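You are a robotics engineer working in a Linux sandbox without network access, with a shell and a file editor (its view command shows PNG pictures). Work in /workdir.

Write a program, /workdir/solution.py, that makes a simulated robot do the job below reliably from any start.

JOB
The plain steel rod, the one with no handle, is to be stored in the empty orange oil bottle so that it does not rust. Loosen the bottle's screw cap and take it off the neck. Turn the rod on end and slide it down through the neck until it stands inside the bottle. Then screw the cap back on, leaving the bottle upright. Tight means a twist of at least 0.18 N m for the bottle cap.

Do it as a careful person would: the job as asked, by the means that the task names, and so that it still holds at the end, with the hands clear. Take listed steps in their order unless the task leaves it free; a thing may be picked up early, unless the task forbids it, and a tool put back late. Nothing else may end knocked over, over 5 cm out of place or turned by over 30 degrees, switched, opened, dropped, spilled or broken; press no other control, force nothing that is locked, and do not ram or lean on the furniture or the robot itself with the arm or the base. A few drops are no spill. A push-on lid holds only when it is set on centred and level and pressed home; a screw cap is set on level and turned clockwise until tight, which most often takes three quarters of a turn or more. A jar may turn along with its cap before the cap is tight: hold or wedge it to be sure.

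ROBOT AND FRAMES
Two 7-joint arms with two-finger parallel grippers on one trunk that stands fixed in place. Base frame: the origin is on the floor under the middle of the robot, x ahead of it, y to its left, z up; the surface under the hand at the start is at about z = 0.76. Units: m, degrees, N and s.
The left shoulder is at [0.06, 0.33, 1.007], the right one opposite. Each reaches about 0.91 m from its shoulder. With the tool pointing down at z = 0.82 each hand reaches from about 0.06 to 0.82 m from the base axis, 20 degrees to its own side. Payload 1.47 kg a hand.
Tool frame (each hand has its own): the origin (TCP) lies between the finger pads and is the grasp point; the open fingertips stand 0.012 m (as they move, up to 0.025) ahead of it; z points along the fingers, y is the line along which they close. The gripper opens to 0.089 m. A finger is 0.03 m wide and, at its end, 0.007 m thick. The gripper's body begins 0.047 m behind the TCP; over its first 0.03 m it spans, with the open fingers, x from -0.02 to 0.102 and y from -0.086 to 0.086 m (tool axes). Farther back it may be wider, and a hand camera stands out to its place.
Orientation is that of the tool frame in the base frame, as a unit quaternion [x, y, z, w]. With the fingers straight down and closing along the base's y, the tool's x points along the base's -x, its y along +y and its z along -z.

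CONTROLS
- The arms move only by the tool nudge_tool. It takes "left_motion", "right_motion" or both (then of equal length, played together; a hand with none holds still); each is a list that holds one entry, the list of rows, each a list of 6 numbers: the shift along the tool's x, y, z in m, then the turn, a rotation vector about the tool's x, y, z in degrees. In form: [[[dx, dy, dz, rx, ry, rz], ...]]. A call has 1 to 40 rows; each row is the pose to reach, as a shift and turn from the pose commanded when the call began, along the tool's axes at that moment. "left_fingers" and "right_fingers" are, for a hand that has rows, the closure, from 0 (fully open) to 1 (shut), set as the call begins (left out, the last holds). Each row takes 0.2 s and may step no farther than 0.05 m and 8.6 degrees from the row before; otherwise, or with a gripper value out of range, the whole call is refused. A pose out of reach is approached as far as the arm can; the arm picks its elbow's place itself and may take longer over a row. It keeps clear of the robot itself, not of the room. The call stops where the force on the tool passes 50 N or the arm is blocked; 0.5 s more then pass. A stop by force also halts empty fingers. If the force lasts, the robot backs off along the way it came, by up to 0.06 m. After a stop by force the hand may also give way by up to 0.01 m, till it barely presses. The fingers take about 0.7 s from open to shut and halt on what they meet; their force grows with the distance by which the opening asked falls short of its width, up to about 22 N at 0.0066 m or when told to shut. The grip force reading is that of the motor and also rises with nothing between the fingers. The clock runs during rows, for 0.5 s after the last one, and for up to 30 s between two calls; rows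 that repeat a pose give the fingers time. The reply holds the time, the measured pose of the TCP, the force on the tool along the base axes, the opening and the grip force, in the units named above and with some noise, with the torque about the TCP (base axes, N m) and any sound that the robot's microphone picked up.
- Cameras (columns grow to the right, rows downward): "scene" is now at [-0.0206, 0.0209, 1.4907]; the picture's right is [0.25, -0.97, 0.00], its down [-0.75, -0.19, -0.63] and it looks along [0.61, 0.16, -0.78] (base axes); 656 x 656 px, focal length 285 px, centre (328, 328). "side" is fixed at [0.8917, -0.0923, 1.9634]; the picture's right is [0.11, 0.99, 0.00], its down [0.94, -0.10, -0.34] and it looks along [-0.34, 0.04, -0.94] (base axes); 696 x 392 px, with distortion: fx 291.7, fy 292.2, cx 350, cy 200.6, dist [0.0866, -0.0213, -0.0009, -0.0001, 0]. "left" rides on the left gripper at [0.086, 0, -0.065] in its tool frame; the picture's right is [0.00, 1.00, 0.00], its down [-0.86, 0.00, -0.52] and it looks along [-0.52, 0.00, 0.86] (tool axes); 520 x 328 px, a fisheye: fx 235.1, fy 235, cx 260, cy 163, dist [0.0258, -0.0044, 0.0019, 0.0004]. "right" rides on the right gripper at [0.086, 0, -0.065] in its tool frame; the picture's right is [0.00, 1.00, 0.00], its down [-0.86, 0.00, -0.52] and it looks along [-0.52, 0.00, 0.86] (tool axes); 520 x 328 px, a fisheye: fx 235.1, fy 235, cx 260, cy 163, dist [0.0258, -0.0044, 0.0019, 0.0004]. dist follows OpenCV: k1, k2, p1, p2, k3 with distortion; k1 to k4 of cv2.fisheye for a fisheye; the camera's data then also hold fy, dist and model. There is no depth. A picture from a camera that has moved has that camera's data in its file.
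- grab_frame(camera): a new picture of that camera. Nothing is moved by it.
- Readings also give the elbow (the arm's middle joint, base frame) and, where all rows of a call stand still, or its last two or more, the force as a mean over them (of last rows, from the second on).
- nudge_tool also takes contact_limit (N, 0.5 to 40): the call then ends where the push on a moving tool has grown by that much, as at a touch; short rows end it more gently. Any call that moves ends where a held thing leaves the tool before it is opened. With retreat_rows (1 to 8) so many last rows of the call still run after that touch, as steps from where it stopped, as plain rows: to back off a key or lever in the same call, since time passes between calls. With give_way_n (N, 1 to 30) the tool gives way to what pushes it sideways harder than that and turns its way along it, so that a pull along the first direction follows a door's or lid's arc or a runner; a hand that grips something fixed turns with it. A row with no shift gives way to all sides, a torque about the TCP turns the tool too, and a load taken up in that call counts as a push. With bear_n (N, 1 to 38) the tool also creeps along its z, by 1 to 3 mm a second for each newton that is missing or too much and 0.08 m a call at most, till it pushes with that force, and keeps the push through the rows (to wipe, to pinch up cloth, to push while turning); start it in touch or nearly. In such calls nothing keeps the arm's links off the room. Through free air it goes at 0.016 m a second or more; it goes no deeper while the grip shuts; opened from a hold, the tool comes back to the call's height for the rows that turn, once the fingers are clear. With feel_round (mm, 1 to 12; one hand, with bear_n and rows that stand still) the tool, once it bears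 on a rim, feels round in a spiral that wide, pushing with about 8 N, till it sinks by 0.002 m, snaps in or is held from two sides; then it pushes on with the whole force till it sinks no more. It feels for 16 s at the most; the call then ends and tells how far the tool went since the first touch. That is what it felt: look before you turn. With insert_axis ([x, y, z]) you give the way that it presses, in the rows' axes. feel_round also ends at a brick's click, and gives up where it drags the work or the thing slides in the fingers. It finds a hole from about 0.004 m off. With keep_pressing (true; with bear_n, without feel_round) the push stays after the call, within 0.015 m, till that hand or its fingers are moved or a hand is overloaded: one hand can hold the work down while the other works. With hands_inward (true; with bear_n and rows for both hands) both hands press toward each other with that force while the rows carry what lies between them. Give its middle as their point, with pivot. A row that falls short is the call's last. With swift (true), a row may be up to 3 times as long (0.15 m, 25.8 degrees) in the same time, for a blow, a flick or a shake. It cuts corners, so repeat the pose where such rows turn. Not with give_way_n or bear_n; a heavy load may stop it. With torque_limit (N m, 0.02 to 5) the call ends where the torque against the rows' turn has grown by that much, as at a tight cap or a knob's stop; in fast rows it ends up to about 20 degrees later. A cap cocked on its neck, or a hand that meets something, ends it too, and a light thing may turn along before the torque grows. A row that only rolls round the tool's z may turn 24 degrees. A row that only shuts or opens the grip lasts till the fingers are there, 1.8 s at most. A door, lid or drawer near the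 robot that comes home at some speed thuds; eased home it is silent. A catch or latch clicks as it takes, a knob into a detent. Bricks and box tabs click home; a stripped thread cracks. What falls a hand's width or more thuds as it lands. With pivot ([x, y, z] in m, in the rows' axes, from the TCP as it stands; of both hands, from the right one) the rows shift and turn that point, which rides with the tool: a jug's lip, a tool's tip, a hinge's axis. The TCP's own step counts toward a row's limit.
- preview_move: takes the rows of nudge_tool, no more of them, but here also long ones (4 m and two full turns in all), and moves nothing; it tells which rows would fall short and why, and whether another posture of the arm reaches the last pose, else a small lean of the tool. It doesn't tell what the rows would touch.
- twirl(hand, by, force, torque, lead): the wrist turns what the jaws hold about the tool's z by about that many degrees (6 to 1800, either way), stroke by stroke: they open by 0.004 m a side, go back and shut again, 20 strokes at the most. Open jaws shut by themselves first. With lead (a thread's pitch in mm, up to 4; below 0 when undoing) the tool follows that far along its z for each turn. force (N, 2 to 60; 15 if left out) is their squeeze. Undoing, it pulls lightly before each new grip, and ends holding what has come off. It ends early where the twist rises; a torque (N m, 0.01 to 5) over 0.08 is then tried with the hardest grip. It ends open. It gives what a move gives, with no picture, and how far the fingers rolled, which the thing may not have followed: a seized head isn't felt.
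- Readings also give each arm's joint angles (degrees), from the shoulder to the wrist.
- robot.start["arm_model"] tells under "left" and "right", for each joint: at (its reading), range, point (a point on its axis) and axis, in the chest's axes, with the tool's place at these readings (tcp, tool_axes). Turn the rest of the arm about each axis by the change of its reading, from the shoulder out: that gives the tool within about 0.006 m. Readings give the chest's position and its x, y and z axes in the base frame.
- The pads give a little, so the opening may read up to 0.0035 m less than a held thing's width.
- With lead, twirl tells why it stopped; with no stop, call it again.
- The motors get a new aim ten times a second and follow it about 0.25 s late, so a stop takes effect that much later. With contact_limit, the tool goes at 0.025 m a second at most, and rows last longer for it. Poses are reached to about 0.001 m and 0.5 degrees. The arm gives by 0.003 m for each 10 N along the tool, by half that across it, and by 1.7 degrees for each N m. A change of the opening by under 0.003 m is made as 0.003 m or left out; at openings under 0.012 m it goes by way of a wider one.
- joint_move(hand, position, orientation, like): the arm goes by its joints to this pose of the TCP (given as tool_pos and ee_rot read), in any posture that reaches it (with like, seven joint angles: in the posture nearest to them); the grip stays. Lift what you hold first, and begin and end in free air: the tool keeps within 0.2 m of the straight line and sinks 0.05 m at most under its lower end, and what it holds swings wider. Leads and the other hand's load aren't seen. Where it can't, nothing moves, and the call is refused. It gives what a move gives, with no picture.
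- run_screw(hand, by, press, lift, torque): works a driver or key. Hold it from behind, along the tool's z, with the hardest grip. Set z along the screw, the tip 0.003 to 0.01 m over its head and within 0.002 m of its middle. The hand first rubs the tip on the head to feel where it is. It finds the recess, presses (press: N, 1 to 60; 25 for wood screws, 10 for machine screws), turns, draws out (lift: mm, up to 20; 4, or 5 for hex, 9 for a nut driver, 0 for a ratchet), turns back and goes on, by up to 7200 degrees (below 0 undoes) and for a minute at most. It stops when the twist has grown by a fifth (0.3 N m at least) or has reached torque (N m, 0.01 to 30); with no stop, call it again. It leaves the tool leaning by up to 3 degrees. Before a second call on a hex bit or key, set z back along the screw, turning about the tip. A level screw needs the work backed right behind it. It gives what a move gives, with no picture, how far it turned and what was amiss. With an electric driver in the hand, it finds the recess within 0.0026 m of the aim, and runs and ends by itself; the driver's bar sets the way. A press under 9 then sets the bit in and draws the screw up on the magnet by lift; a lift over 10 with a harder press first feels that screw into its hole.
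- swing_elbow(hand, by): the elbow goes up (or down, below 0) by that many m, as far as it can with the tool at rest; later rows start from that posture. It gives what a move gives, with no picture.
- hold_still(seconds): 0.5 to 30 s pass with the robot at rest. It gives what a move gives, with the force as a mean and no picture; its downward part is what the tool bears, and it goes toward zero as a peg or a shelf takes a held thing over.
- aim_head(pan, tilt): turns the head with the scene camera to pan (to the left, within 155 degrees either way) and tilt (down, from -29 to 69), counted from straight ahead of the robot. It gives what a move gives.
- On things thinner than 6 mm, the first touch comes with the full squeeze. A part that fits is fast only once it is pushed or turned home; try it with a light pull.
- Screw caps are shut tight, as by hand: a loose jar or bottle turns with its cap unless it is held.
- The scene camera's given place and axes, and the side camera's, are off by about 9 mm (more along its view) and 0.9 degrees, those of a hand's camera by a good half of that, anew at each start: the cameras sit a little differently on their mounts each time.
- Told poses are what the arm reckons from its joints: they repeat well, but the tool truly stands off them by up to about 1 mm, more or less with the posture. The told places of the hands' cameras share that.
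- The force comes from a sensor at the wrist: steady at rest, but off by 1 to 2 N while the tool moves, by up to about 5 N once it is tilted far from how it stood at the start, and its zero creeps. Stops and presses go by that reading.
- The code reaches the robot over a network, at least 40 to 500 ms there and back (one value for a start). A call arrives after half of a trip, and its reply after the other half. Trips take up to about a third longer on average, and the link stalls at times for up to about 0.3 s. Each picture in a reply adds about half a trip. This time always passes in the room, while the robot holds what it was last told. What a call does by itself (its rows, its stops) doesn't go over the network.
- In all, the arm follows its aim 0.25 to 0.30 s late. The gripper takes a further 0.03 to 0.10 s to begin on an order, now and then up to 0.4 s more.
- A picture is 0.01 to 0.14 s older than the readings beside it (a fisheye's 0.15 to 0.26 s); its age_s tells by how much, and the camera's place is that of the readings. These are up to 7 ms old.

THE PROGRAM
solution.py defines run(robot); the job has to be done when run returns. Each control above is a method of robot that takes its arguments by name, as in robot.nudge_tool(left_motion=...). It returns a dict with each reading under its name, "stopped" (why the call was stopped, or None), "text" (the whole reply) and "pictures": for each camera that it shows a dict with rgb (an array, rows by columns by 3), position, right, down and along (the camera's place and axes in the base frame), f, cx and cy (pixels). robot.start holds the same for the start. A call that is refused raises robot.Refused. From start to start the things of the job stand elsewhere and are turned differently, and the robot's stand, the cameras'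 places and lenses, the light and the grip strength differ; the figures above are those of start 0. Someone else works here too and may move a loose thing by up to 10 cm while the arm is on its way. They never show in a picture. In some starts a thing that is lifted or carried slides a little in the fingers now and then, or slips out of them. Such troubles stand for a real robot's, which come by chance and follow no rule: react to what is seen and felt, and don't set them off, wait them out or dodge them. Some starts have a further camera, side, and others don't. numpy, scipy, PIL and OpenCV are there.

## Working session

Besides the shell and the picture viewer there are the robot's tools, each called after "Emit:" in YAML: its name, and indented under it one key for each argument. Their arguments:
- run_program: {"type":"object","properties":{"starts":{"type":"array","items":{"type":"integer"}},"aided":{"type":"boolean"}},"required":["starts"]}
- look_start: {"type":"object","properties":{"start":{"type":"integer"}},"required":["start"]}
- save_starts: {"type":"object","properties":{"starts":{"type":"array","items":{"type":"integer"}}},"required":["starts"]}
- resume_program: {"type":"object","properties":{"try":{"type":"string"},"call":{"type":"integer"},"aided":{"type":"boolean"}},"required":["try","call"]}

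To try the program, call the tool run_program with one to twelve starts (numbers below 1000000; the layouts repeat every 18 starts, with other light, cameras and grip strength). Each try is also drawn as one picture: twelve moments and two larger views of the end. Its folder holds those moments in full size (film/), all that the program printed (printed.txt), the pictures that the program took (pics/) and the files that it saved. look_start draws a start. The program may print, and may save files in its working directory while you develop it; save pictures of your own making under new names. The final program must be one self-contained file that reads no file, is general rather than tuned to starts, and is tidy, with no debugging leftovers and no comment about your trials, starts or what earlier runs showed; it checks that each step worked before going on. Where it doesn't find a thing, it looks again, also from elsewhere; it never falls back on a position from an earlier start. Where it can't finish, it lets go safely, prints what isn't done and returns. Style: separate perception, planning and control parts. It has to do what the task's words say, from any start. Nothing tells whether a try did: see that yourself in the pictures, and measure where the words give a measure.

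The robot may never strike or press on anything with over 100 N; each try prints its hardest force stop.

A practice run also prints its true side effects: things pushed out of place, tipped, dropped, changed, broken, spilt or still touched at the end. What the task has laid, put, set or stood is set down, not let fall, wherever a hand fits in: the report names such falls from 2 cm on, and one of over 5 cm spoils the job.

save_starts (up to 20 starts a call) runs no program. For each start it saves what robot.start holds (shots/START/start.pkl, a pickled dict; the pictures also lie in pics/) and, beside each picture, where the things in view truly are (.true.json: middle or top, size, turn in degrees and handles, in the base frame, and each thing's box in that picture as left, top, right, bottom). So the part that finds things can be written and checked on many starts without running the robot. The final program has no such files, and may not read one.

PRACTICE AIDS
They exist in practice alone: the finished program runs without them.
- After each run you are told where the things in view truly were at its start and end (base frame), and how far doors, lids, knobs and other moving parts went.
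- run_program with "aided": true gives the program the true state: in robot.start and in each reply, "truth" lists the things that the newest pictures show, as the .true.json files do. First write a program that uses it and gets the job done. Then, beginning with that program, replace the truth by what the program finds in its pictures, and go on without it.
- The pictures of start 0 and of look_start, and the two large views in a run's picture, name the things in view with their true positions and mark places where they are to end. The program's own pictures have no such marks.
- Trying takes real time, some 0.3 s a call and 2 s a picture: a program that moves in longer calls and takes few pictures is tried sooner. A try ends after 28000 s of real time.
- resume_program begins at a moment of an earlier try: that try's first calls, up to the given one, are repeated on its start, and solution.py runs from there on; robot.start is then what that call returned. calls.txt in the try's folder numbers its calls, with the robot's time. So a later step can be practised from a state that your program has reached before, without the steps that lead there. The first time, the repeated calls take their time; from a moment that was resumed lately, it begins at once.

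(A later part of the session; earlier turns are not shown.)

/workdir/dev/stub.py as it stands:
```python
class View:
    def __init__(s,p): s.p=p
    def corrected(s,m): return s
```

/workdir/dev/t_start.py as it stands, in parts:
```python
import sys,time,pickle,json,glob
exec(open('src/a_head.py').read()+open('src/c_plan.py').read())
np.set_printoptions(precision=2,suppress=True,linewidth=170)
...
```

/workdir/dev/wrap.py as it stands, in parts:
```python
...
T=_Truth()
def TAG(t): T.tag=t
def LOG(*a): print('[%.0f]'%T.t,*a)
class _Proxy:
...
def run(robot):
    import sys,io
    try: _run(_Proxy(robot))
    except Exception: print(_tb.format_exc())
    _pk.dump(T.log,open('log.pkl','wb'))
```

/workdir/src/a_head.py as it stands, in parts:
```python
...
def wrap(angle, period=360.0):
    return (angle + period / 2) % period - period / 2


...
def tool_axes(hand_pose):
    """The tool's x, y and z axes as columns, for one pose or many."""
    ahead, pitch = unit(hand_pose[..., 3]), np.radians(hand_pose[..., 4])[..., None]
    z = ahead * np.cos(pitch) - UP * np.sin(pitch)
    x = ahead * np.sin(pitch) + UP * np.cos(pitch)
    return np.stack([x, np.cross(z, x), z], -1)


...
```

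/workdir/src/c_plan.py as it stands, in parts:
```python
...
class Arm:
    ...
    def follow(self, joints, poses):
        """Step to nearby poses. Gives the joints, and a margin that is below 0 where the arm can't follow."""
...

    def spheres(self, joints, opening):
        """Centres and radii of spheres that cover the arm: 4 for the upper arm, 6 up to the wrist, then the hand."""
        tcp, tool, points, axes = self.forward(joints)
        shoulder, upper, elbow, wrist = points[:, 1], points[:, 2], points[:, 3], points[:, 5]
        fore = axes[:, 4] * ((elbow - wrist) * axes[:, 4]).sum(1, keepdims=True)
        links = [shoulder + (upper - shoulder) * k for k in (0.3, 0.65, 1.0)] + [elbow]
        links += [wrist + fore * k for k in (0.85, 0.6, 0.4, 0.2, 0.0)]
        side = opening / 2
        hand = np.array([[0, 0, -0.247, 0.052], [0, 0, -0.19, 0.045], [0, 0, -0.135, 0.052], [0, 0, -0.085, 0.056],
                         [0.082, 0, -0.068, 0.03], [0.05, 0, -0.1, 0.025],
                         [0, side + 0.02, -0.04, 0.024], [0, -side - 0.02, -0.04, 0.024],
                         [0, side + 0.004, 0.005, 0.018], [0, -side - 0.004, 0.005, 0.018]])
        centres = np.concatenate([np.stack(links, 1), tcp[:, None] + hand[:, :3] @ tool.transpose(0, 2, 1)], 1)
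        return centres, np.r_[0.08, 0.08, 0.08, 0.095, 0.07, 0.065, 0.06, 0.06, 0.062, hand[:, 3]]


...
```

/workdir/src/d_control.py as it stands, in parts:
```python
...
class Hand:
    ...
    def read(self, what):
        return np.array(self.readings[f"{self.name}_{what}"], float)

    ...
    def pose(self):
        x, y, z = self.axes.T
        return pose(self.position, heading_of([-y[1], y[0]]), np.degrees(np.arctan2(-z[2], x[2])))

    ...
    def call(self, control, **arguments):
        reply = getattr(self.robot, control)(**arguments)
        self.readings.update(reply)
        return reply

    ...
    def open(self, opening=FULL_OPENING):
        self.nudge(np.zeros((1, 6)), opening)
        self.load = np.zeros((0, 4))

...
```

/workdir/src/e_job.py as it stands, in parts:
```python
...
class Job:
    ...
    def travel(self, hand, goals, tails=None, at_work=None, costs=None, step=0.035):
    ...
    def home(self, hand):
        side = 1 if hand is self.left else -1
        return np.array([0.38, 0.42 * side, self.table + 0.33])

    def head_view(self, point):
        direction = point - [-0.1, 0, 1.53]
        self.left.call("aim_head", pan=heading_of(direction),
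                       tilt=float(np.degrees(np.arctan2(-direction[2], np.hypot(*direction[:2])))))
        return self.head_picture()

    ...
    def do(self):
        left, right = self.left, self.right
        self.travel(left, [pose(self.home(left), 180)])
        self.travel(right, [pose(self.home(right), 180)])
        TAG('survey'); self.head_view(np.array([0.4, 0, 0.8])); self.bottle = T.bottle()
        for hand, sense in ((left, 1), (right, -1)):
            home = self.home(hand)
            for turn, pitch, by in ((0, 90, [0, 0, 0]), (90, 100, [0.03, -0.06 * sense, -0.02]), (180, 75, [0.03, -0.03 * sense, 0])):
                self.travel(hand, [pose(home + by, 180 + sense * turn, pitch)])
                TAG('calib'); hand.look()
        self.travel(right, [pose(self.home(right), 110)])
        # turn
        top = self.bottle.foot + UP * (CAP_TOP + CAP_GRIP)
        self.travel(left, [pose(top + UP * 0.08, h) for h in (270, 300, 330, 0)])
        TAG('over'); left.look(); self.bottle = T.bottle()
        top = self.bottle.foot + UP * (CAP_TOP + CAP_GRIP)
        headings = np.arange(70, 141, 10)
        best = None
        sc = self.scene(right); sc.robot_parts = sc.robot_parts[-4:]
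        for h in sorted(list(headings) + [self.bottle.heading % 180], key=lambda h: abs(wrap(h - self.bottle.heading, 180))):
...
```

View /workdir/v/a.png

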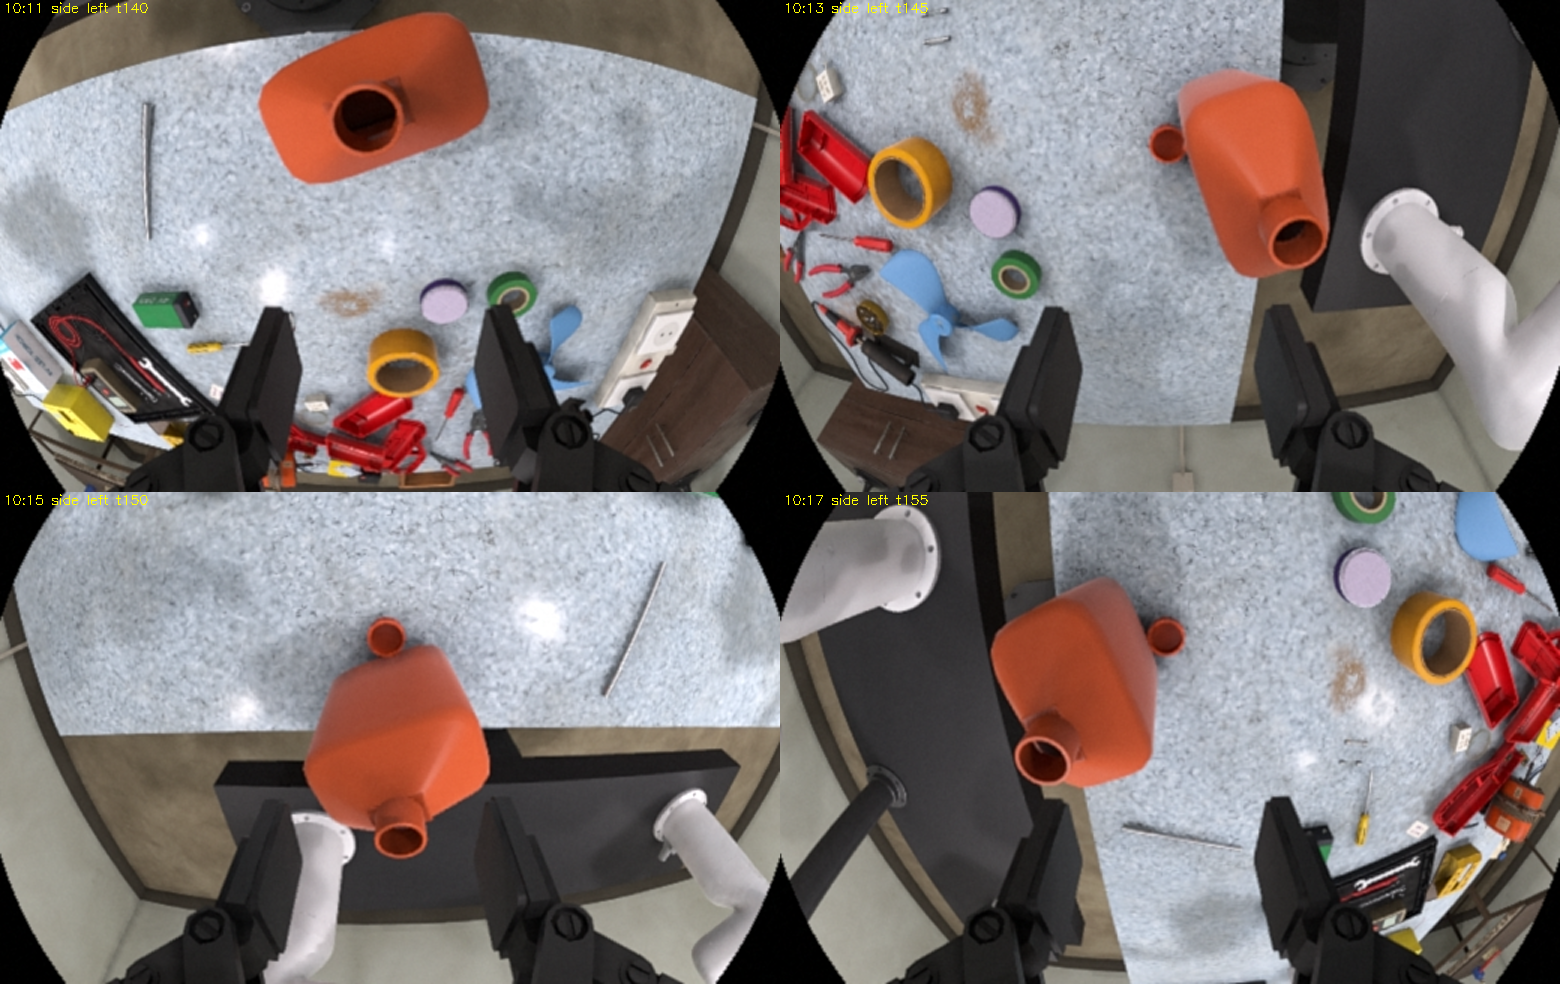

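```bash
cd /workdir
python3 - <<'E'
w=open('dev/wrap.py').read()
w=w.replace("def LOG(*a): print('[%.0f]'%T.t,*a)","_LOG=[]\ndef LOG(*a): _LOG.append(' '.join(map(str,('[%.0f]'%T.t,)+a)))")
w=w.replace("except Exception: print(_tb.format_exc())","except Exception: LOG(_tb.format_exc()); print(_tb.format_exc()[-160:])")
w=w.replace("    _pk.dump(T.log","    open('log.txt','w').write('\\n'.join(_LOG)+'\\n')\n    _pk.dump(T.log")
open('dev/wrap.py','w').write(w)
s=open('src/c_plan.py').read()
s=s.replace('''    def spheres(self''','''    def solve(self, joints, goal):
        """The joints for a pose, found from a rough posture."""
        joints = np.array([joints], float)
        for _ in range(12):
            joints, _ = self.follow(joints, goal[None])
        return joints[0]

    def spheres(self''')
open('src/c_plan.py','w').write(s)
s=open('src/e_job.py').read()
s=s.replace("""        self.travel(left, [pose(self.home(left), 180)])
        self.travel(right, [pose(self.home(right), 180)])
""","""        self.go_home(left); self.go_home(right)
""")
s=s.replace("""    def head_view(self, point):""","""    def go_home(self, hand):
        goal = pose(self.home(hand), 260 if hand is self.left else 100)
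        like = hand.arm.solve(np.radians([75, -45, -50, 120, -35, 95, -80]), goal)
        self.travel(hand, [pose(goal[:3], hand.pose[3]), goal])
        LOG('home', np.degrees(hand.joints), np.degrees(like))
        hand.call("joint_move", hand=hand.name, position=goal[:3].tolist(),
                  orientation=Rotation.from_matrix(tool_axes(goal)).as_quat().tolist(), like=np.degrees(like).tolist())
        LOG('home', np.degrees(hand.joints))

    def head_view(self, point):""")
s=s.replace("((0, 90, [0, 0, 0]), (90, 100, [0.03, -0.06 * sense, -0.02]), (180, 75, [0.03, -0.03 * sense, 0]))","((80, 90, [0, 0, 0]), (10, 105, [0.03, -0.09 * sense, -0.03]), (170, 75, [0.03, -0.06 * sense, 0]))")
s=s.replace("        self.travel(right, [pose(self.home(right), 110)])\n","        self.travel(right, [pose(self.home(right), 100)])\n")
open('src/e_job.py','w').write(s)
E
cat src/a_head.py dev/stub.py src/c_plan.py src/d_control.py src/e_job.py dev/wrap.py > solution.py
```

```text
(no output)
```

Emit:
run_program:
  starts: [2,3]
  aided: true

```text
start 2: the program ran to its end; ended at 258 s after 130 calls; force stops 0; side effects: bottle orange is still touched; picture: runs/011_start2/film.png
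truly, at the start (base frame, m): oil bottle middle [0.389, 0.083, 0.865], turned 49.0 degrees; steel rod middle [0.288, -0.057, 0.765], turned 177.0 degrees; tool stand middle [0.907, -0.299, 0.786], turned 90.0 degrees; bottle cap middle [0.389, 0.083, 0.964], turned 49.0 degrees; green battery middle [0.53, -0.148, 0.775], turned 95.0 degrees; glass fuse middle [0.55, 0.039, 0.763], turned 175.0 degrees; yellow screwdriver middle [0.6, -0.073, 0.767], turned 102.0 degrees; spirit pad tin middle [0.512, 0.235, 0.769], turned 90.0 degrees
truly, at the end (base frame, m): oil bottle middle [0.397, 0.07, 0.865], turned 106.0 degrees; steel rod middle [0.388, 0.068, 0.834], turned 114.0 degrees; bottle orange top [0.397, 0.07, 0.764], turned 106.0 degrees; tool stand middle [0.907, -0.299, 0.786], turned 90.0 degrees; bottle cap middle [0.37, 0.292, 0.77], turned -76.0 degrees; insulating tape middle [0.505, 0.32, 0.769], turned 90.0 degrees; spirit pad tin middle [0.512, 0.235, 0.769], turned 90.0 degrees; glass fuse middle [0.55, 0.039, 0.763], turned 175.0 degrees; green battery middle [0.53, -0.148, 0.775], turned 95.0 degrees; tape roll middle [0.61, 0.185, 0.783], turned 90.0 degrees; yellow screwdriver middle [0.6, -0.073, 0.767], turned 102.0 degrees; fan rotor middle [0.646, 0.406, 0.777], turned 155.0 degrees; fan capacitor middle [0.73, 0.04, 0.769], turned 102.0 degrees; red screwdriver middle [0.782, 0.266, 0.768], turned -8.0 degrees; torch barrel middle [0.745, 0.135, 0.774], turned 138.0 degrees; repair ticket middle [0.738, -0.14, 0.761], its own corners [[0.764, -0.138, 0.76], [0.725, -0.117, 0.76], [0.712, -0.141, 0.76], [0.751, -0.162, 0.76]], 100% lying open
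truly, parts that move: iron mains switch turns from -12 (shut) to 12 (open) degrees: -12 at the start, -12 to -12 on the way, -12 at the end
>.Failure: the left hand did not get where it was sent (stopped in row 7 (left hand): the held thing left the tool; the commanded pose is now the measured one)

start 3: the program ran to its end; ended at 345 s after 158 calls; force stops 0; side effects: none; picture: runs/011_start3/film.png
truly, at the start (base frame, m): oil bottle middle [0.441, 0.128, 0.865], turned 34.0 degrees; steel rod middle [0.318, -0.095, 0.765], turned 90.0 degrees; tool stand middle [0.956, -0.199, 0.786], turned 90.0 degrees; bottle cap middle [0.441, 0.128, 0.964], turned 34.0 degrees; green battery middle [0.58, -0.049, 0.775], turned 95.0 degrees; yellow screwdriver middle [0.65, 0.026, 0.767], turned 102.0 degrees
truly, at the end (base frame, m): oil bottle middle [0.443, 0.128, 0.865], turned 35.0 degrees; steel rod middle [0.445, 0.128, 0.85], turned 60.0 degrees; tool stand middle [0.956, -0.199, 0.786], turned 90.0 degrees; bottle cap middle [0.443, 0.128, 0.964], turned -142.0 degrees; green battery middle [0.58, -0.049, 0.775], turned 95.0 degrees; glass fuse middle [0.6, 0.108, 0.763], turned 175.0 degrees; yellow screwdriver middle [0.65, 0.026, 0.767], turned 102.0 degrees; glass fuse middle [0.6, 0.138, 0.763], turned 175.0 degrees; black meter lead middle [0.649, -0.266, 0.773]; large spanner middle [0.764, -0.14, 0.769], turned -158.0 degrees; repair ticket middle [0.788, -0.04, 0.761], its own corners [[0.814, -0.038, 0.76], [0.775, -0.017, 0.76], [0.762, -0.042, 0.76], [0.801, -0.063, 0.76]], 100% lying open; red probe middle [0.757, -0.17, 0.771], turned 24.0 degrees; black probe middle [0.757, -0.197, 0.771], turned 24.0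 degrees; tape roll middle [0.66, 0.285, 0.783], turned 90.0 degrees; fan capacitor middle [0.78, 0.14, 0.769], turned 102.0 degrees; spirit pad tin middle [0.562, 0.335, 0.769], turned 90.0 degrees
```

```bash
cd /workdir; for f in runs/011_*/log.txt runs/011_*/*/log.txt; do [ -f $f ] && echo == $f && cut -c1-260 $f; done
```

```text
== runs/011_start2/log.txt
[3] home [  66.9  -57.1  -46.3  119.6  -38.6  103.7 -153.4] [ 62.73   -53.7711 -45.7527 120.053  -36.068  101.0262 -76.4637]
[6] home [ 60.4 -51.7 -45.3 120.3 -34.6  99.6 -78.1]
[10] home [  12.2  -30.6  -20.5  122.9  -10.2   86.2 -105.1] [ 62.681  -53.8086 -45.7149 120.0877 -36.0612 101.0444 -76.4256]
[12] home [ 60.2 -52.1 -45.3 120.4 -34.5  99.5 -78. ]
[55] turn (0.9962683597984187, np.int64(100)) 51.0
[65] cap width 0.0344
[81] route right 1.0 [-0. -1. -0.  0. -1. -0.  1.] [ 107.1  -92.9 -107.1  140.3   -1.5   32.3 -106.2]
[91] hold 0.0736
[119] ['fingers rolled: -300.0', 'strokes: 3', 'stopped: it has come off its thread and is still held'] [  0.3889   0.0835   0.9893 110.6167  90.1305] 0.034
[136]    reply nudge_tool ['stopped in row 20 (left hand): the force on the tool changed by as much as was asked; the commanded pose now l']
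[136] cap down True [ 0.3707  0.2831  0.7847  0.3438 90.0003] 0.0337
[166]    reply nudge_tool ['stopped in row 19 (right hand): the force on the tool changed by as much as was asked; the commanded pose now ']
[166] touch True [  0.1991  -0.0522   0.785  177.1358  90.0057]
[169] rod width 0.0078 end 1
[188] route right 0.5 [-0.  1. -0. -0.  0.  0.  0.] [132.3 -60.6 -78.7 113.2  33.3  52.2 -93.2]
[188] hang [  0.3999   0.0645   1.1849 120.0875  -0.2321] 0.007 {'centre': [0.386, 0.088, 1.095], 'yaw': -65.0, 'tilt': 93, 'foot_top_z': [1.008, 1.182], 'seen': 188.4}
[196]    reply nudge_tool ['stopped in row 9 (right hand): the held thing left the tool; the commanded pose is now the measured one']
[196] ROD FAIL the right hand did not get where it was sent (stopped in row 9 (right hand): the held thing left the tool; the commanded pose is now the measured one) [  0.4      0.0636   1.0468 120.0796   1.4199] {'centre': [0.36, 0.111, 1.023], 'yaw': 133.0, 
[197]    reply nudge_tool ['heard: thud']
[208] ROD FAIL the right hand has no free way [ 0.3877  0.0674  1.1342 59.9022 90.0151] {'centre': [0.388, 0.068, 0.834], 'yaw': 114.0, 'tilt': 86, 'foot_top_z': [0.764, 0.904], 'seen': 208.0}
[216] ROD FAIL the right hand has no free way [ 0.3885  0.0684  1.1343 60.2573 89.8434] {'centre': [0.388, 0.068, 0.834], 'yaw': 114.0, 'tilt': 86, 'foot_top_z': [0.764, 0.904], 'seen': 216.1}
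[225] ROD FAIL the right hand has no free way [ 0.3876  0.0681  1.1343 59.7462 90.2706] {'centre': [0.388, 0.068, 0.834], 'yaw': 114.0, 'tilt': 86, 'foot_top_z': [0.764, 0.904], 'seen': 225.4}
[237] route right 0.99 [ 0.  1.  0.  0.  1. -0. -1.] [ 106.7  -94.4 -107.2  140.2   -3.8   32.4 -104.4]
[237] bottle moved
[247] hold 0.0736
[256] cap width 0.034
[258]    reply nudge_tool ['stopped in row 7 (left hand): the held thing left the tool; the commanded pose is now the measured one']
[258] Traceback (most recent call last):
  File "solution.py", line 637, in run
    try: _run(_Proxy(robot))
         ~~~~^^^^^^^^^^^^^^^
  File "solution.py", line 602, in run
    Job(robot).do()
    ~~~~~~~~~~~~~^^
  File "solution.py", line 526, in do
    left.move(shifted(left.pose, UP * 0.05), step=0.01); TAG('capcarry'); left.look()
    ~~~~~~~~~^^^^^^^^^^^^^^^^^^^^^^^^^^^^^^^^^^^^^^^^^^
  File "solution.py", line 380, in move
    raise Failure(f"the {self.name} hand did not get where it was sent ({stopped or 'out of reach'})")
<run_path>.Failure: the left hand did not get where it was sent (stopped in row 7 (left hand): the held thing left the tool; the commanded pose is now the measured one)

== runs/011_start3/log.txt
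[3] home [  66.   -56.4  -46.1  119.7  -38.   103.1 -154. ] [ 62.6949 -53.81   -45.7214 120.0866 -36.066  101.0392 -76.4446]
[5] home [ 60.2 -51.7 -45.2 120.3 -34.5  99.6 -78.1]
[10] home [  15.   -31.3  -22.4  123.1  -11.4   86.1 -103.6] [ 62.693  -53.8083 -45.7162 120.0816 -36.062  101.0431 -76.4436]
[12] home [ 60.3 -52.  -45.3 120.5 -34.7  99.6 -77.9]
[53] turn (1.099995554208049, np.int64(100)) 66.0
[63] cap width 0.0349
[90] hold 0.0736
[128] ['fingers rolled: -450.0', 'strokes: 4', 'stopped: it has come off its thread and is still held'] [  0.4414   0.1294   0.9919 125.9987  89.8979] 0.0349
[147]    reply nudge_tool ['stopped in row 19 (left hand): the force on the tool changed by as much as was asked; the commanded pose now l']
[147] cap down True [ 0.3701  0.3291  0.7871 -0.2292 90.0005] 0.0346
[174]    reply nudge_tool ['stopped in row 19 (right hand): the force on the tool changed by as much as was asked; the commanded pose now ']
[174] touch True [ 0.3181 -0.0059  0.7845 90.     90.    ]
[177] rod width 0.007 end 1
[180]    reply nudge_tool ['stopped in row 11 (right hand): the held thing left the tool; the commanded pose is now the measured one']
[180] ROD FAIL the right hand did not get where it was sent (stopped in row 11 (right hand): the held thing left the tool; the commanded pose is now the measured one) [ 0.3182 -0.0052  0.8451 90.     89.8379] {'centre': [0.318, -0.094, 0.765], 'yaw': 90.0, 'ti
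[197]    reply nudge_tool ['stopped in row 20 (right hand): the force on the tool changed by as much as was asked; the commanded pose now ']
[197] touch True [ 0.318  -0.0049  0.7845 90.     90.1621]
[200] rod width 0.007 end 1
[217] route right 0.5 [-0.  1. -0. -0.  1.  1. -1.] [ 135.4  -50.8  -81.   112.7   49.7   36.9 -102.5]
[217] hang [  0.4454   0.1089   1.1848 104.7689   0.0495] 0.007 {'centre': [0.439, 0.13, 1.096], 'yaw': 88.0, 'tilt': 90, 'foot_top_z': [1.009, 1.182], 'seen': 216.9}
[227] rim False [  0.4451   0.1086   0.987  104.8815  -0.3606] 0.007
[227] {'centre': [0.44, 0.131, 0.898], 'yaw': -164.0, 'tilt': 90, 'foot_top_z': [0.811, 0.984], 'seen': 227.0}
[229] ['chest axes: [[1.0, 0.0, 0.0], [0.0, 1.0, 0.0], [0.0, 0.0, 1.0]]', 'head pan, tilt: [13.4, 43.1]']
[231] {'centre': [0.44, 0.131, 0.851], 'yaw': 105.0, 'tilt': 90, 'foot_top_z': [0.764, 0.937], 'seen': 230.6} {'centre': [0.44, 0.129, 0.865], 'yaw': 101.0, 'tilt': 0, 'foot_top_z': [0.76, 0.97], 'seen': 230.6}
[242] hold 0.0736
[251] cap width 0.0346
[267] route left 0.51 [ 2. -0. -1.  0. -1. -0.  1.] [ 27.6  -9.5   0.  113.4   0.4  76.2 147.4]
[267] {'centre': [0.439, 0.13, 1.034], 'yaw': -168.0, 'tilt': 0, 'foot_top_z': [1.024, 1.044], 'seen': 267.2} {'centre': [0.44, 0.129, 0.865], 'yaw': 101.0, 'tilt': 0, 'foot_top_z': [0.76, 0.971], 'seen': 267.2} [  0.4403   0.1294   1.0508 119.8991  90.0729]
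[275] seat False [  0.4401   0.129    0.982  119.8994  90.0991]
[292] ['head pan, tilt: [13.4, 43.1]'] [  0.4441   0.1281   0.9821 119.9985  90.0573] [-4.3  1.4  5.7]
[298] turn None [ 0.4441  0.128   0.9809 20.0357 90.3384] [0.   0.1  0.03] [-4.   0.5  3.9]
[304] turn None [  0.4442   0.1289   0.9798 -79.6992  89.9266] [0.2  0.03 0.03] [-3.1  0.9  3.4]
[308]    reply nudge_tool ['stopped in row 16 (left hand): the torque grew by the amount asked; the commanded pose is now the measured one']
[308] turn stopped in row 16 (left hand): the torque grew by the amount asked; the commanded pose is now the measured one [   0.4444    0.1282    0.979  -140.3764   90.    ] [-0.04 -0.06 -0.21] [-0.7  0.3 -0.2]
[308] {'centre': [0.443, 0.128, 0.964], 'yaw': -66.0, 'tilt': 0, 'foot_top_z': [0.954, 0.974], 'seen': 307.6} {'centre': [0.443, 0.128, 0.865], 'yaw': 101.0, 'tilt': 0, 'foot_top_z': [0.76, 0.971], 'seen': 307.6}
[320] ['fingers rolled: 1.0', 'strokes: 2', 'stopped: the twist at the wrist rose to the torque asked for'] [   0.4448    0.1282    0.9789 -149.5099   89.8895] 0.0512
[320] {'centre': [0.444, 0.128, 0.964], 'yaw': -77.0, 'tilt': 0, 'foot_top_z': [0.954, 0.974], 'seen': 319.9} {'centre': [0.444, 0.128, 0.865], 'yaw': 100.0, 'tilt': 0, 'foot_top_z': [0.76, 0.971], 'seen': 319.9}
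[330] route left 0.98 [ 0. -0. -0.  0. -0.  0. -0.] [ 33.8  -8.6  -5.6 115.8  -0.9  72.8 -91.2]
```

```bash
cd /workdir; ls; wc -l src/* dev/*; ls runs
```

```text
dev
pics
runs
shots
solution.py
src
start0
tools_mont.py
tools_summ.py
v
   87 src/a_head.py
  210 src/c_plan.py
  100 src/d_control.py
  202 src/e_job.py
   25 dev/e1.py
   14 dev/e2.py
   13 dev/e3.py
   19 dev/e4.py
    7 dev/e5.py
    8 dev/e6.py
   10 dev/e7.py
   41 dev/explib.py
   37 dev/kin.py
   21 dev/lg.py
    3 dev/stub.py
   35 dev/study.py
   17 dev/t_plan.py
    5 dev/t_start.py
   38 dev/wrap.py
  892 total
002_start0
003_start0
004_start0
005_start0
006_start0
007_start0
008_start0
009_start0
009_start2
010_start0
011_start2
011_start3
```

```bash
cd /workdir; cat src/a_head.py src/c_plan.py
```

```text
"""Store the plain steel rod in the orange oil bottle.

The left hand works from above: it turns the bottle to where it can be held, takes the cap off and screws it
back on. The right hand works level: it holds the bottle, and it turns the rod on end and lowers it in.

A hand's pose is written (x, y, z, heading, pitch) in m and degrees, with the line of its fingers level:
pitch 90 is straight down with the camera toward the heading, pitch 0 is level with the camera on top.
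"""
from dataclasses import dataclass, replace

import cv2
import numpy as np
from scipy import ndimage
from scipy.optimize import least_squares
from scipy.spatial.transform import Rotation

UP = np.array([0.0, 0.0, 1.0])

# The robot and the bench (m).
TABLE_ABOUT = 0.76
FULL_OPENING = 0.0887
FINGER_HALF_WIDTH = 0.015

# The things of the job (m); heights count from the table.
BODY_HALF = (0.062, 0.0375)
BODY_HEIGHT = 0.145
NECK_FOOT = 0.190
RIM_HEIGHT = 0.2105
NECK_RADIUS = 0.0135
MOUTH_RADIUS = 0.0117
CAP_RADIUS = 0.0175
CAP_HEIGHT = 0.020
CAP_TOP = 0.214
ROD_LENGTH = 0.173
ROD_RADIUS = 0.005


class Failure(Exception):
    """A step that could not be done."""


def unit(heading):
    """The level unit vector with this heading."""
    a = np.radians(heading)
    return np.stack([np.cos(a), np.sin(a), np.zeros_like(a)], -1)


def heading_of(vector):
    return float(np.degrees(np.arctan2(vector[1], vector[0])))


def wrap(angle, period=360.0):
    return (angle + period / 2) % period - period / 2


def pose(position, heading, pitch=90.0):
    return np.array([*position, heading, pitch], float)


def shifted(hand_pose, by):
    return hand_pose + np.r_[by, 0.0, 0.0]


def tool_axes(hand_pose):
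    """The tool's x, y and z axes as columns, for one pose or many."""
    ahead, pitch = unit(hand_pose[..., 3]), np.radians(hand_pose[..., 4])[..., None]
    z = ahead * np.cos(pitch) - UP * np.sin(pitch)
    x = ahead * np.sin(pitch) + UP * np.cos(pitch)
    return np.stack([x, np.cross(z, x), z], -1)


def fingertip(opening):
    """How far the fingertips stand ahead of the TCP at this opening."""
    return float(np.interp(opening, [0.0, 0.011, 0.022, 0.036, 0.049, 0.067, 0.089],
                           [0.0244, 0.0253, 0.0255, 0.0248, 0.0231, 0.0196, 0.0124]))


@dataclass
class Bottle:
    foot: np.ndarray    # the middle of its base
    heading: float      # of its long side


@dataclass
class Rod:
    ends: np.ndarray    # the two ends of its axis


# ----------------------------------------------------------------------------------------------------------------
# Planning
# ----------------------------------------------------------------------------------------------------------------

class Arm:
    """One arm's kinematics, for many postures at once. Like the robot, it follows a path with least joint motion."""

    def __init__(self, start, hand):
        model = start["arm_model"][hand]
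        origin, chest = np.array(start["chest position"]), np.array(start["chest axes"]).T
        self.rest, self.range = np.radians(model["at"]), np.radians(model["range"])
        self.points = np.array(model["point"]) @ chest.T + origin
        self.axes = np.array(model["axis"]) @ chest.T
        self.axes /= np.linalg.norm(self.axes, axis=1, keepdims=True)
        self.tcp = chest @ model["tcp"] + origin
        self.tool = chest @ np.array(model["tool_axes"]).T
        self.shoulder = self.points[1]

    def forward(self, joints):
        """The TCP, the tool's axes, and each joint's point and axis."""
        turn, shift = np.tile(np.eye(3), (len(joints), 1, 1)), np.zeros((len(joints), 3))
        points, axes = [], []
        for point, axis, angle in zip(self.points, self.axes, (joints - self.rest).T):
            points.append(turn @ point + shift)
            axes.append(turn @ axis)
            turn = turn @ Rotation.from_rotvec(angle[:, None] * axis).as_matrix()
            shift = points[-1] - turn @ point
        return turn @ self.tcp + shift, turn @ self.tool, np.stack(points, 1), np.stack(axes, 1)

    def follow(self, joints, poses):
        """Step to nearby poses. Gives the joints, and a margin that is below 0 where the arm can't follow."""
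        wanted = tool_axes(poses)
        for _ in range(3):
            tcp, tool, points, axes = self.forward(joints)
            turn = 0.5 * np.cross(tool, wanted, axis=1).sum(2)
            error = np.concatenate([poses[:, :3] - tcp, 0.3 * turn], 1)
            jacobian = np.concatenate([np.cross(axes, tcp[:, None] - points), 0.3 * axes], 2)
            gram = jacobian.transpose(0, 2, 1) @ jacobian
            step = (jacobian @ np.linalg.solve(gram + 1e-6 * np.eye(6), error[..., None]))[..., 0]
            joints = joints + np.clip(step, -0.25, 0.25)
        to_stop = np.minimum(joints - self.range[:, 0], self.range[:, 1] - joints).min(1)
        agility = np.sqrt(np.abs(np.linalg.eigvalsh(gram)[:, 0]))
        margin = np.minimum((np.degrees(to_stop) - 3) / 15, (agility - 0.015) / 0.04)
        return joints, np.where(np.linalg.norm(error, axis=1) < 0.002, margin, -1.0)

    def solve(self, joints, goal):
        """The joints for a pose, found from a rough posture."""
        joints = np.array([joints], float)
        for _ in range(12):
            joints, _ = self.follow(joints, goal[None])
        return joints[0]

    def spheres(self, joints, opening):
        """Centres and radii of spheres that cover the arm: 4 for the upper arm, 6 up to the wrist, then the hand."""
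        tcp, tool, points, axes = self.forward(joints)
        shoulder, upper, elbow, wrist = points[:, 1], points[:, 2], points[:, 3], points[:, 5]
        fore = axes[:, 4] * ((elbow - wrist) * axes[:, 4]).sum(1, keepdims=True)
        links = [shoulder + (upper - shoulder) * k for k in (0.3, 0.65, 1.0)] + [elbow]
        links += [wrist + fore * k for k in (0.85, 0.6, 0.4, 0.2, 0.0)]
        side = opening / 2
        hand = np.array([[0, 0, -0.247, 0.052], [0, 0, -0.19, 0.045], [0, 0, -0.135, 0.052], [0, 0, -0.085, 0.056],
                         [0.082, 0, -0.068, 0.03], [0.05, 0, -0.1, 0.025],
                         [0, side + 0.02, -0.04, 0.024], [0, -side - 0.02, -0.04, 0.024],
                         [0, side + 0.004, 0.005, 0.018], [0, -side - 0.004, 0.005, 0.018]])
        centres = np.concatenate([np.stack(links, 1), tcp[:, None] + hand[:, :3] @ tool.transpose(0, 2, 1)], 1)
        return centres, np.r_[0.08, 0.08, 0.08, 0.095, 0.07, 0.065, 0.06, 0.06, 0.062, hand[:, 3]]


def capsule(a, b, radius):
    return np.r_[a, b, radius]


def gaps(centres, radii, capsules):
    """The gap between each sphere and the nearest capsule."""
    capsules = np.asarray(capsules)
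    foot, along = capsules[:, :3], capsules[:, 3:6] - capsules[:, :3]
    offset = centres[..., None, :] - foot
    share = np.clip((offset * along).sum(-1) / ((along ** 2).sum(-1) + 1e-12), 0, 1)
    return (np.linalg.norm(offset - share[..., None] * along, axis=-1) - capsules[:, 6]).min(-1) - radii


def bottle_capsules(bottle):
    sides = [bottle.foot + unit(bottle.heading) * k for k in (-0.028, 0.028)]
    return ([capsule(side, side + UP * (BODY_HEIGHT - 0.005), 0.043) for side in sides]
            + [capsule(bottle.foot, bottle.foot + UP * (CAP_TOP - 0.012), 0.022)])


def densify(waypoints, count):
    """count poses along the waypoints, leaving out the first, evenly spread by shift and turn."""
    waypoints = np.asarray(waypoints)
    run = np.r_[0, np.cumsum(leg_lengths(waypoints) + 1e-9)]
    at = np.linspace(0, run[-1], count + 1)[1:]
    return np.column_stack([np.interp(at, run, column) for column in waypoints.T])


def leg_lengths(waypoints):
    """The length of each leg in m, with a degree counted as 5 mm."""
    legs = np.diff(waypoints, axis=0)
    return np.maximum(np.linalg.norm(legs[:, :3], axis=1), 0.005 * np.linalg.norm(legs[:, 3:], axis=1))


@dataclass
class Scene:
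    """What one arm's planning knows."""
    arm: Arm
    joints: np.ndarray
    at: np.ndarray          # the hand's pose
    opening: float
    table: float
    robot_parts: list       # capsules: the other arm, the arms' feet, the neck and the head
    things: list            # capsules
    load: np.ndarray        # spheres (x, y, z, radius) in the tool frame that cover what it holds


@dataclass
class Route:
    waypoints: np.ndarray
    goal: int               # which of the goals it leads to
    margin: float           # 1 is roomy, below 0 is not possible
    joints: np.ndarray      # at its end


def clearance(scene, joints, at_work):
    """The margin of the arm to the bench, the things and the robot. At work, the hand may be close to the first two."""
    centres, radii = scene.arm.spheres(joints, scene.opening)
    above = centres[..., 2] - radii - scene.table
    to_robot = gaps(centres[:, 2:], radii[2:], scene.robot_parts).min(1)
    to_self = np.linalg.norm(centres[:, 8:, None] - centres[:, None, :3], axis=-1) - radii[8:, None] - radii[:3]
    margins = [(above[:, :10].min(1) - 0.04) / 0.03, (to_robot - 0.005) / 0.04, to_self.min((1, 2)) / 0.03]
    if not at_work:
        margins.append((above[:, 10:].min(1) - 0.03) / 0.03)
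    if scene.things:
        to_things = gaps(centres, radii, scene.things)
        margins.append((to_things[:, :11].min(1) - 0.015) / 0.04)
        if at_work != "on the bottle":
            margins.append((to_things[:, 11:].min(1) - 0.003) / 0.03)
            if len(scene.load):
                tcp, tool, _, _ = scene.arm.forward(joints)
                load = tcp[:, None] + scene.load[:, :3] @ tool.transpose(0, 2, 1)
                margins.append((gaps(load, scene.load[:, 3], scene.things).min(1) - 0.005) / 0.03)
    return np.min(margins, 0)


def rehearse(scene, joints, paths, at_work=None):
    """Follow many paths at once. Gives the joints at their ends and each path's least margin."""
    count = int(np.ceil(max(leg_lengths(np.asarray(path)).sum() for path in paths) / 0.04)) + 1
    poses = np.stack([densify(path, count) for path in paths], 1)
    joints = np.broadcast_to(joints, (len(paths), 7)).copy()
    least = np.full(len(paths), 1.5)
    allowance = np.maximum(0.0, 0.3 - clearance(scene, joints, at_work))
    for step, goal in enumerate(poses):
        alive = least > -0.5
        if not alive.any():
            break
        joints[alive], margin = scene.arm.follow(joints[alive], goal[alive])
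        room = clearance(scene, joints[alive], at_work) + allowance[alive] * max(0.0, 1 - step / 5)
        least[alive] = np.minimum(least[alive], np.minimum(margin, room))
    return joints, least


def detours(start, goal, count, rng):
    """The straight way from start to goal, and ways that rise and swing aside on the way."""
    ways = [np.array([start, goal])]
    for _ in range(count - 1):
        shares = np.sort(rng.uniform(-0.3, 1.3, (2, 5)).clip(0, 1), axis=0)
        vias = start + (goal - start) * shares
        vias[:, :3] += rng.normal(0, 1, (2, 3)) * [0.07, 0.07, 0.05] * rng.uniform() + UP * rng.uniform(0, 0.12)
        ways.append(np.vstack([start, vias, goal]))
    return ways


def plan_route(scene, goals, then=None, costs=None, tries=24):
    """The best way through free air to one of the goals.

    then(indices, joints) gives the margins of what is to follow at these goals; costs rank the goals.
    """
    rng = np.random.default_rng(0)
    best, best_score = None, -np.inf
    for count in (tries, 5 * tries):
        paths, index = [], []
        for number, goal in enumerate(goals):
            nearest = scene.at[3] + wrap(goal[3] - scene.at[3])
            for heading in (nearest - 360, nearest, nearest + 360):
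                if abs(heading - scene.at[3]) > 390:
                    continue
                ways = detours(scene.at, pose(goal[:3], heading, goal[4]), count, rng)
                paths += ways
                index += [number] * len(ways)
        index = np.array(index)
        joints, margin = rehearse(scene, scene.joints, paths)
        fine = margin > 0
        if then and fine.any():
            margin[fine] = np.minimum(margin[fine], then(index[fine], joints[fine]))
        score = np.minimum(margin, 1.0) - 0.15 * np.array([leg_lengths(path).sum() for path in paths])
        if costs is not None:
            score -= np.asarray(costs)[index]
        score[margin <= 0] = -np.inf
        k = int(np.argmax(score))
        if score[k] > best_score:
            best, best_score = Route(paths[k], int(index[k]), float(margin[k]), joints[k]), score[k]
        if best and best.margin > 0.5:
            break
    return best


def followed_by(scene, tails, at_work):
    """A check for plan_route: from goal i, the arm has to go on along tails[i]."""
    return lambda index, joints: rehearse(scene, joints, [tails[i] for i in index], at_work)[1]
```

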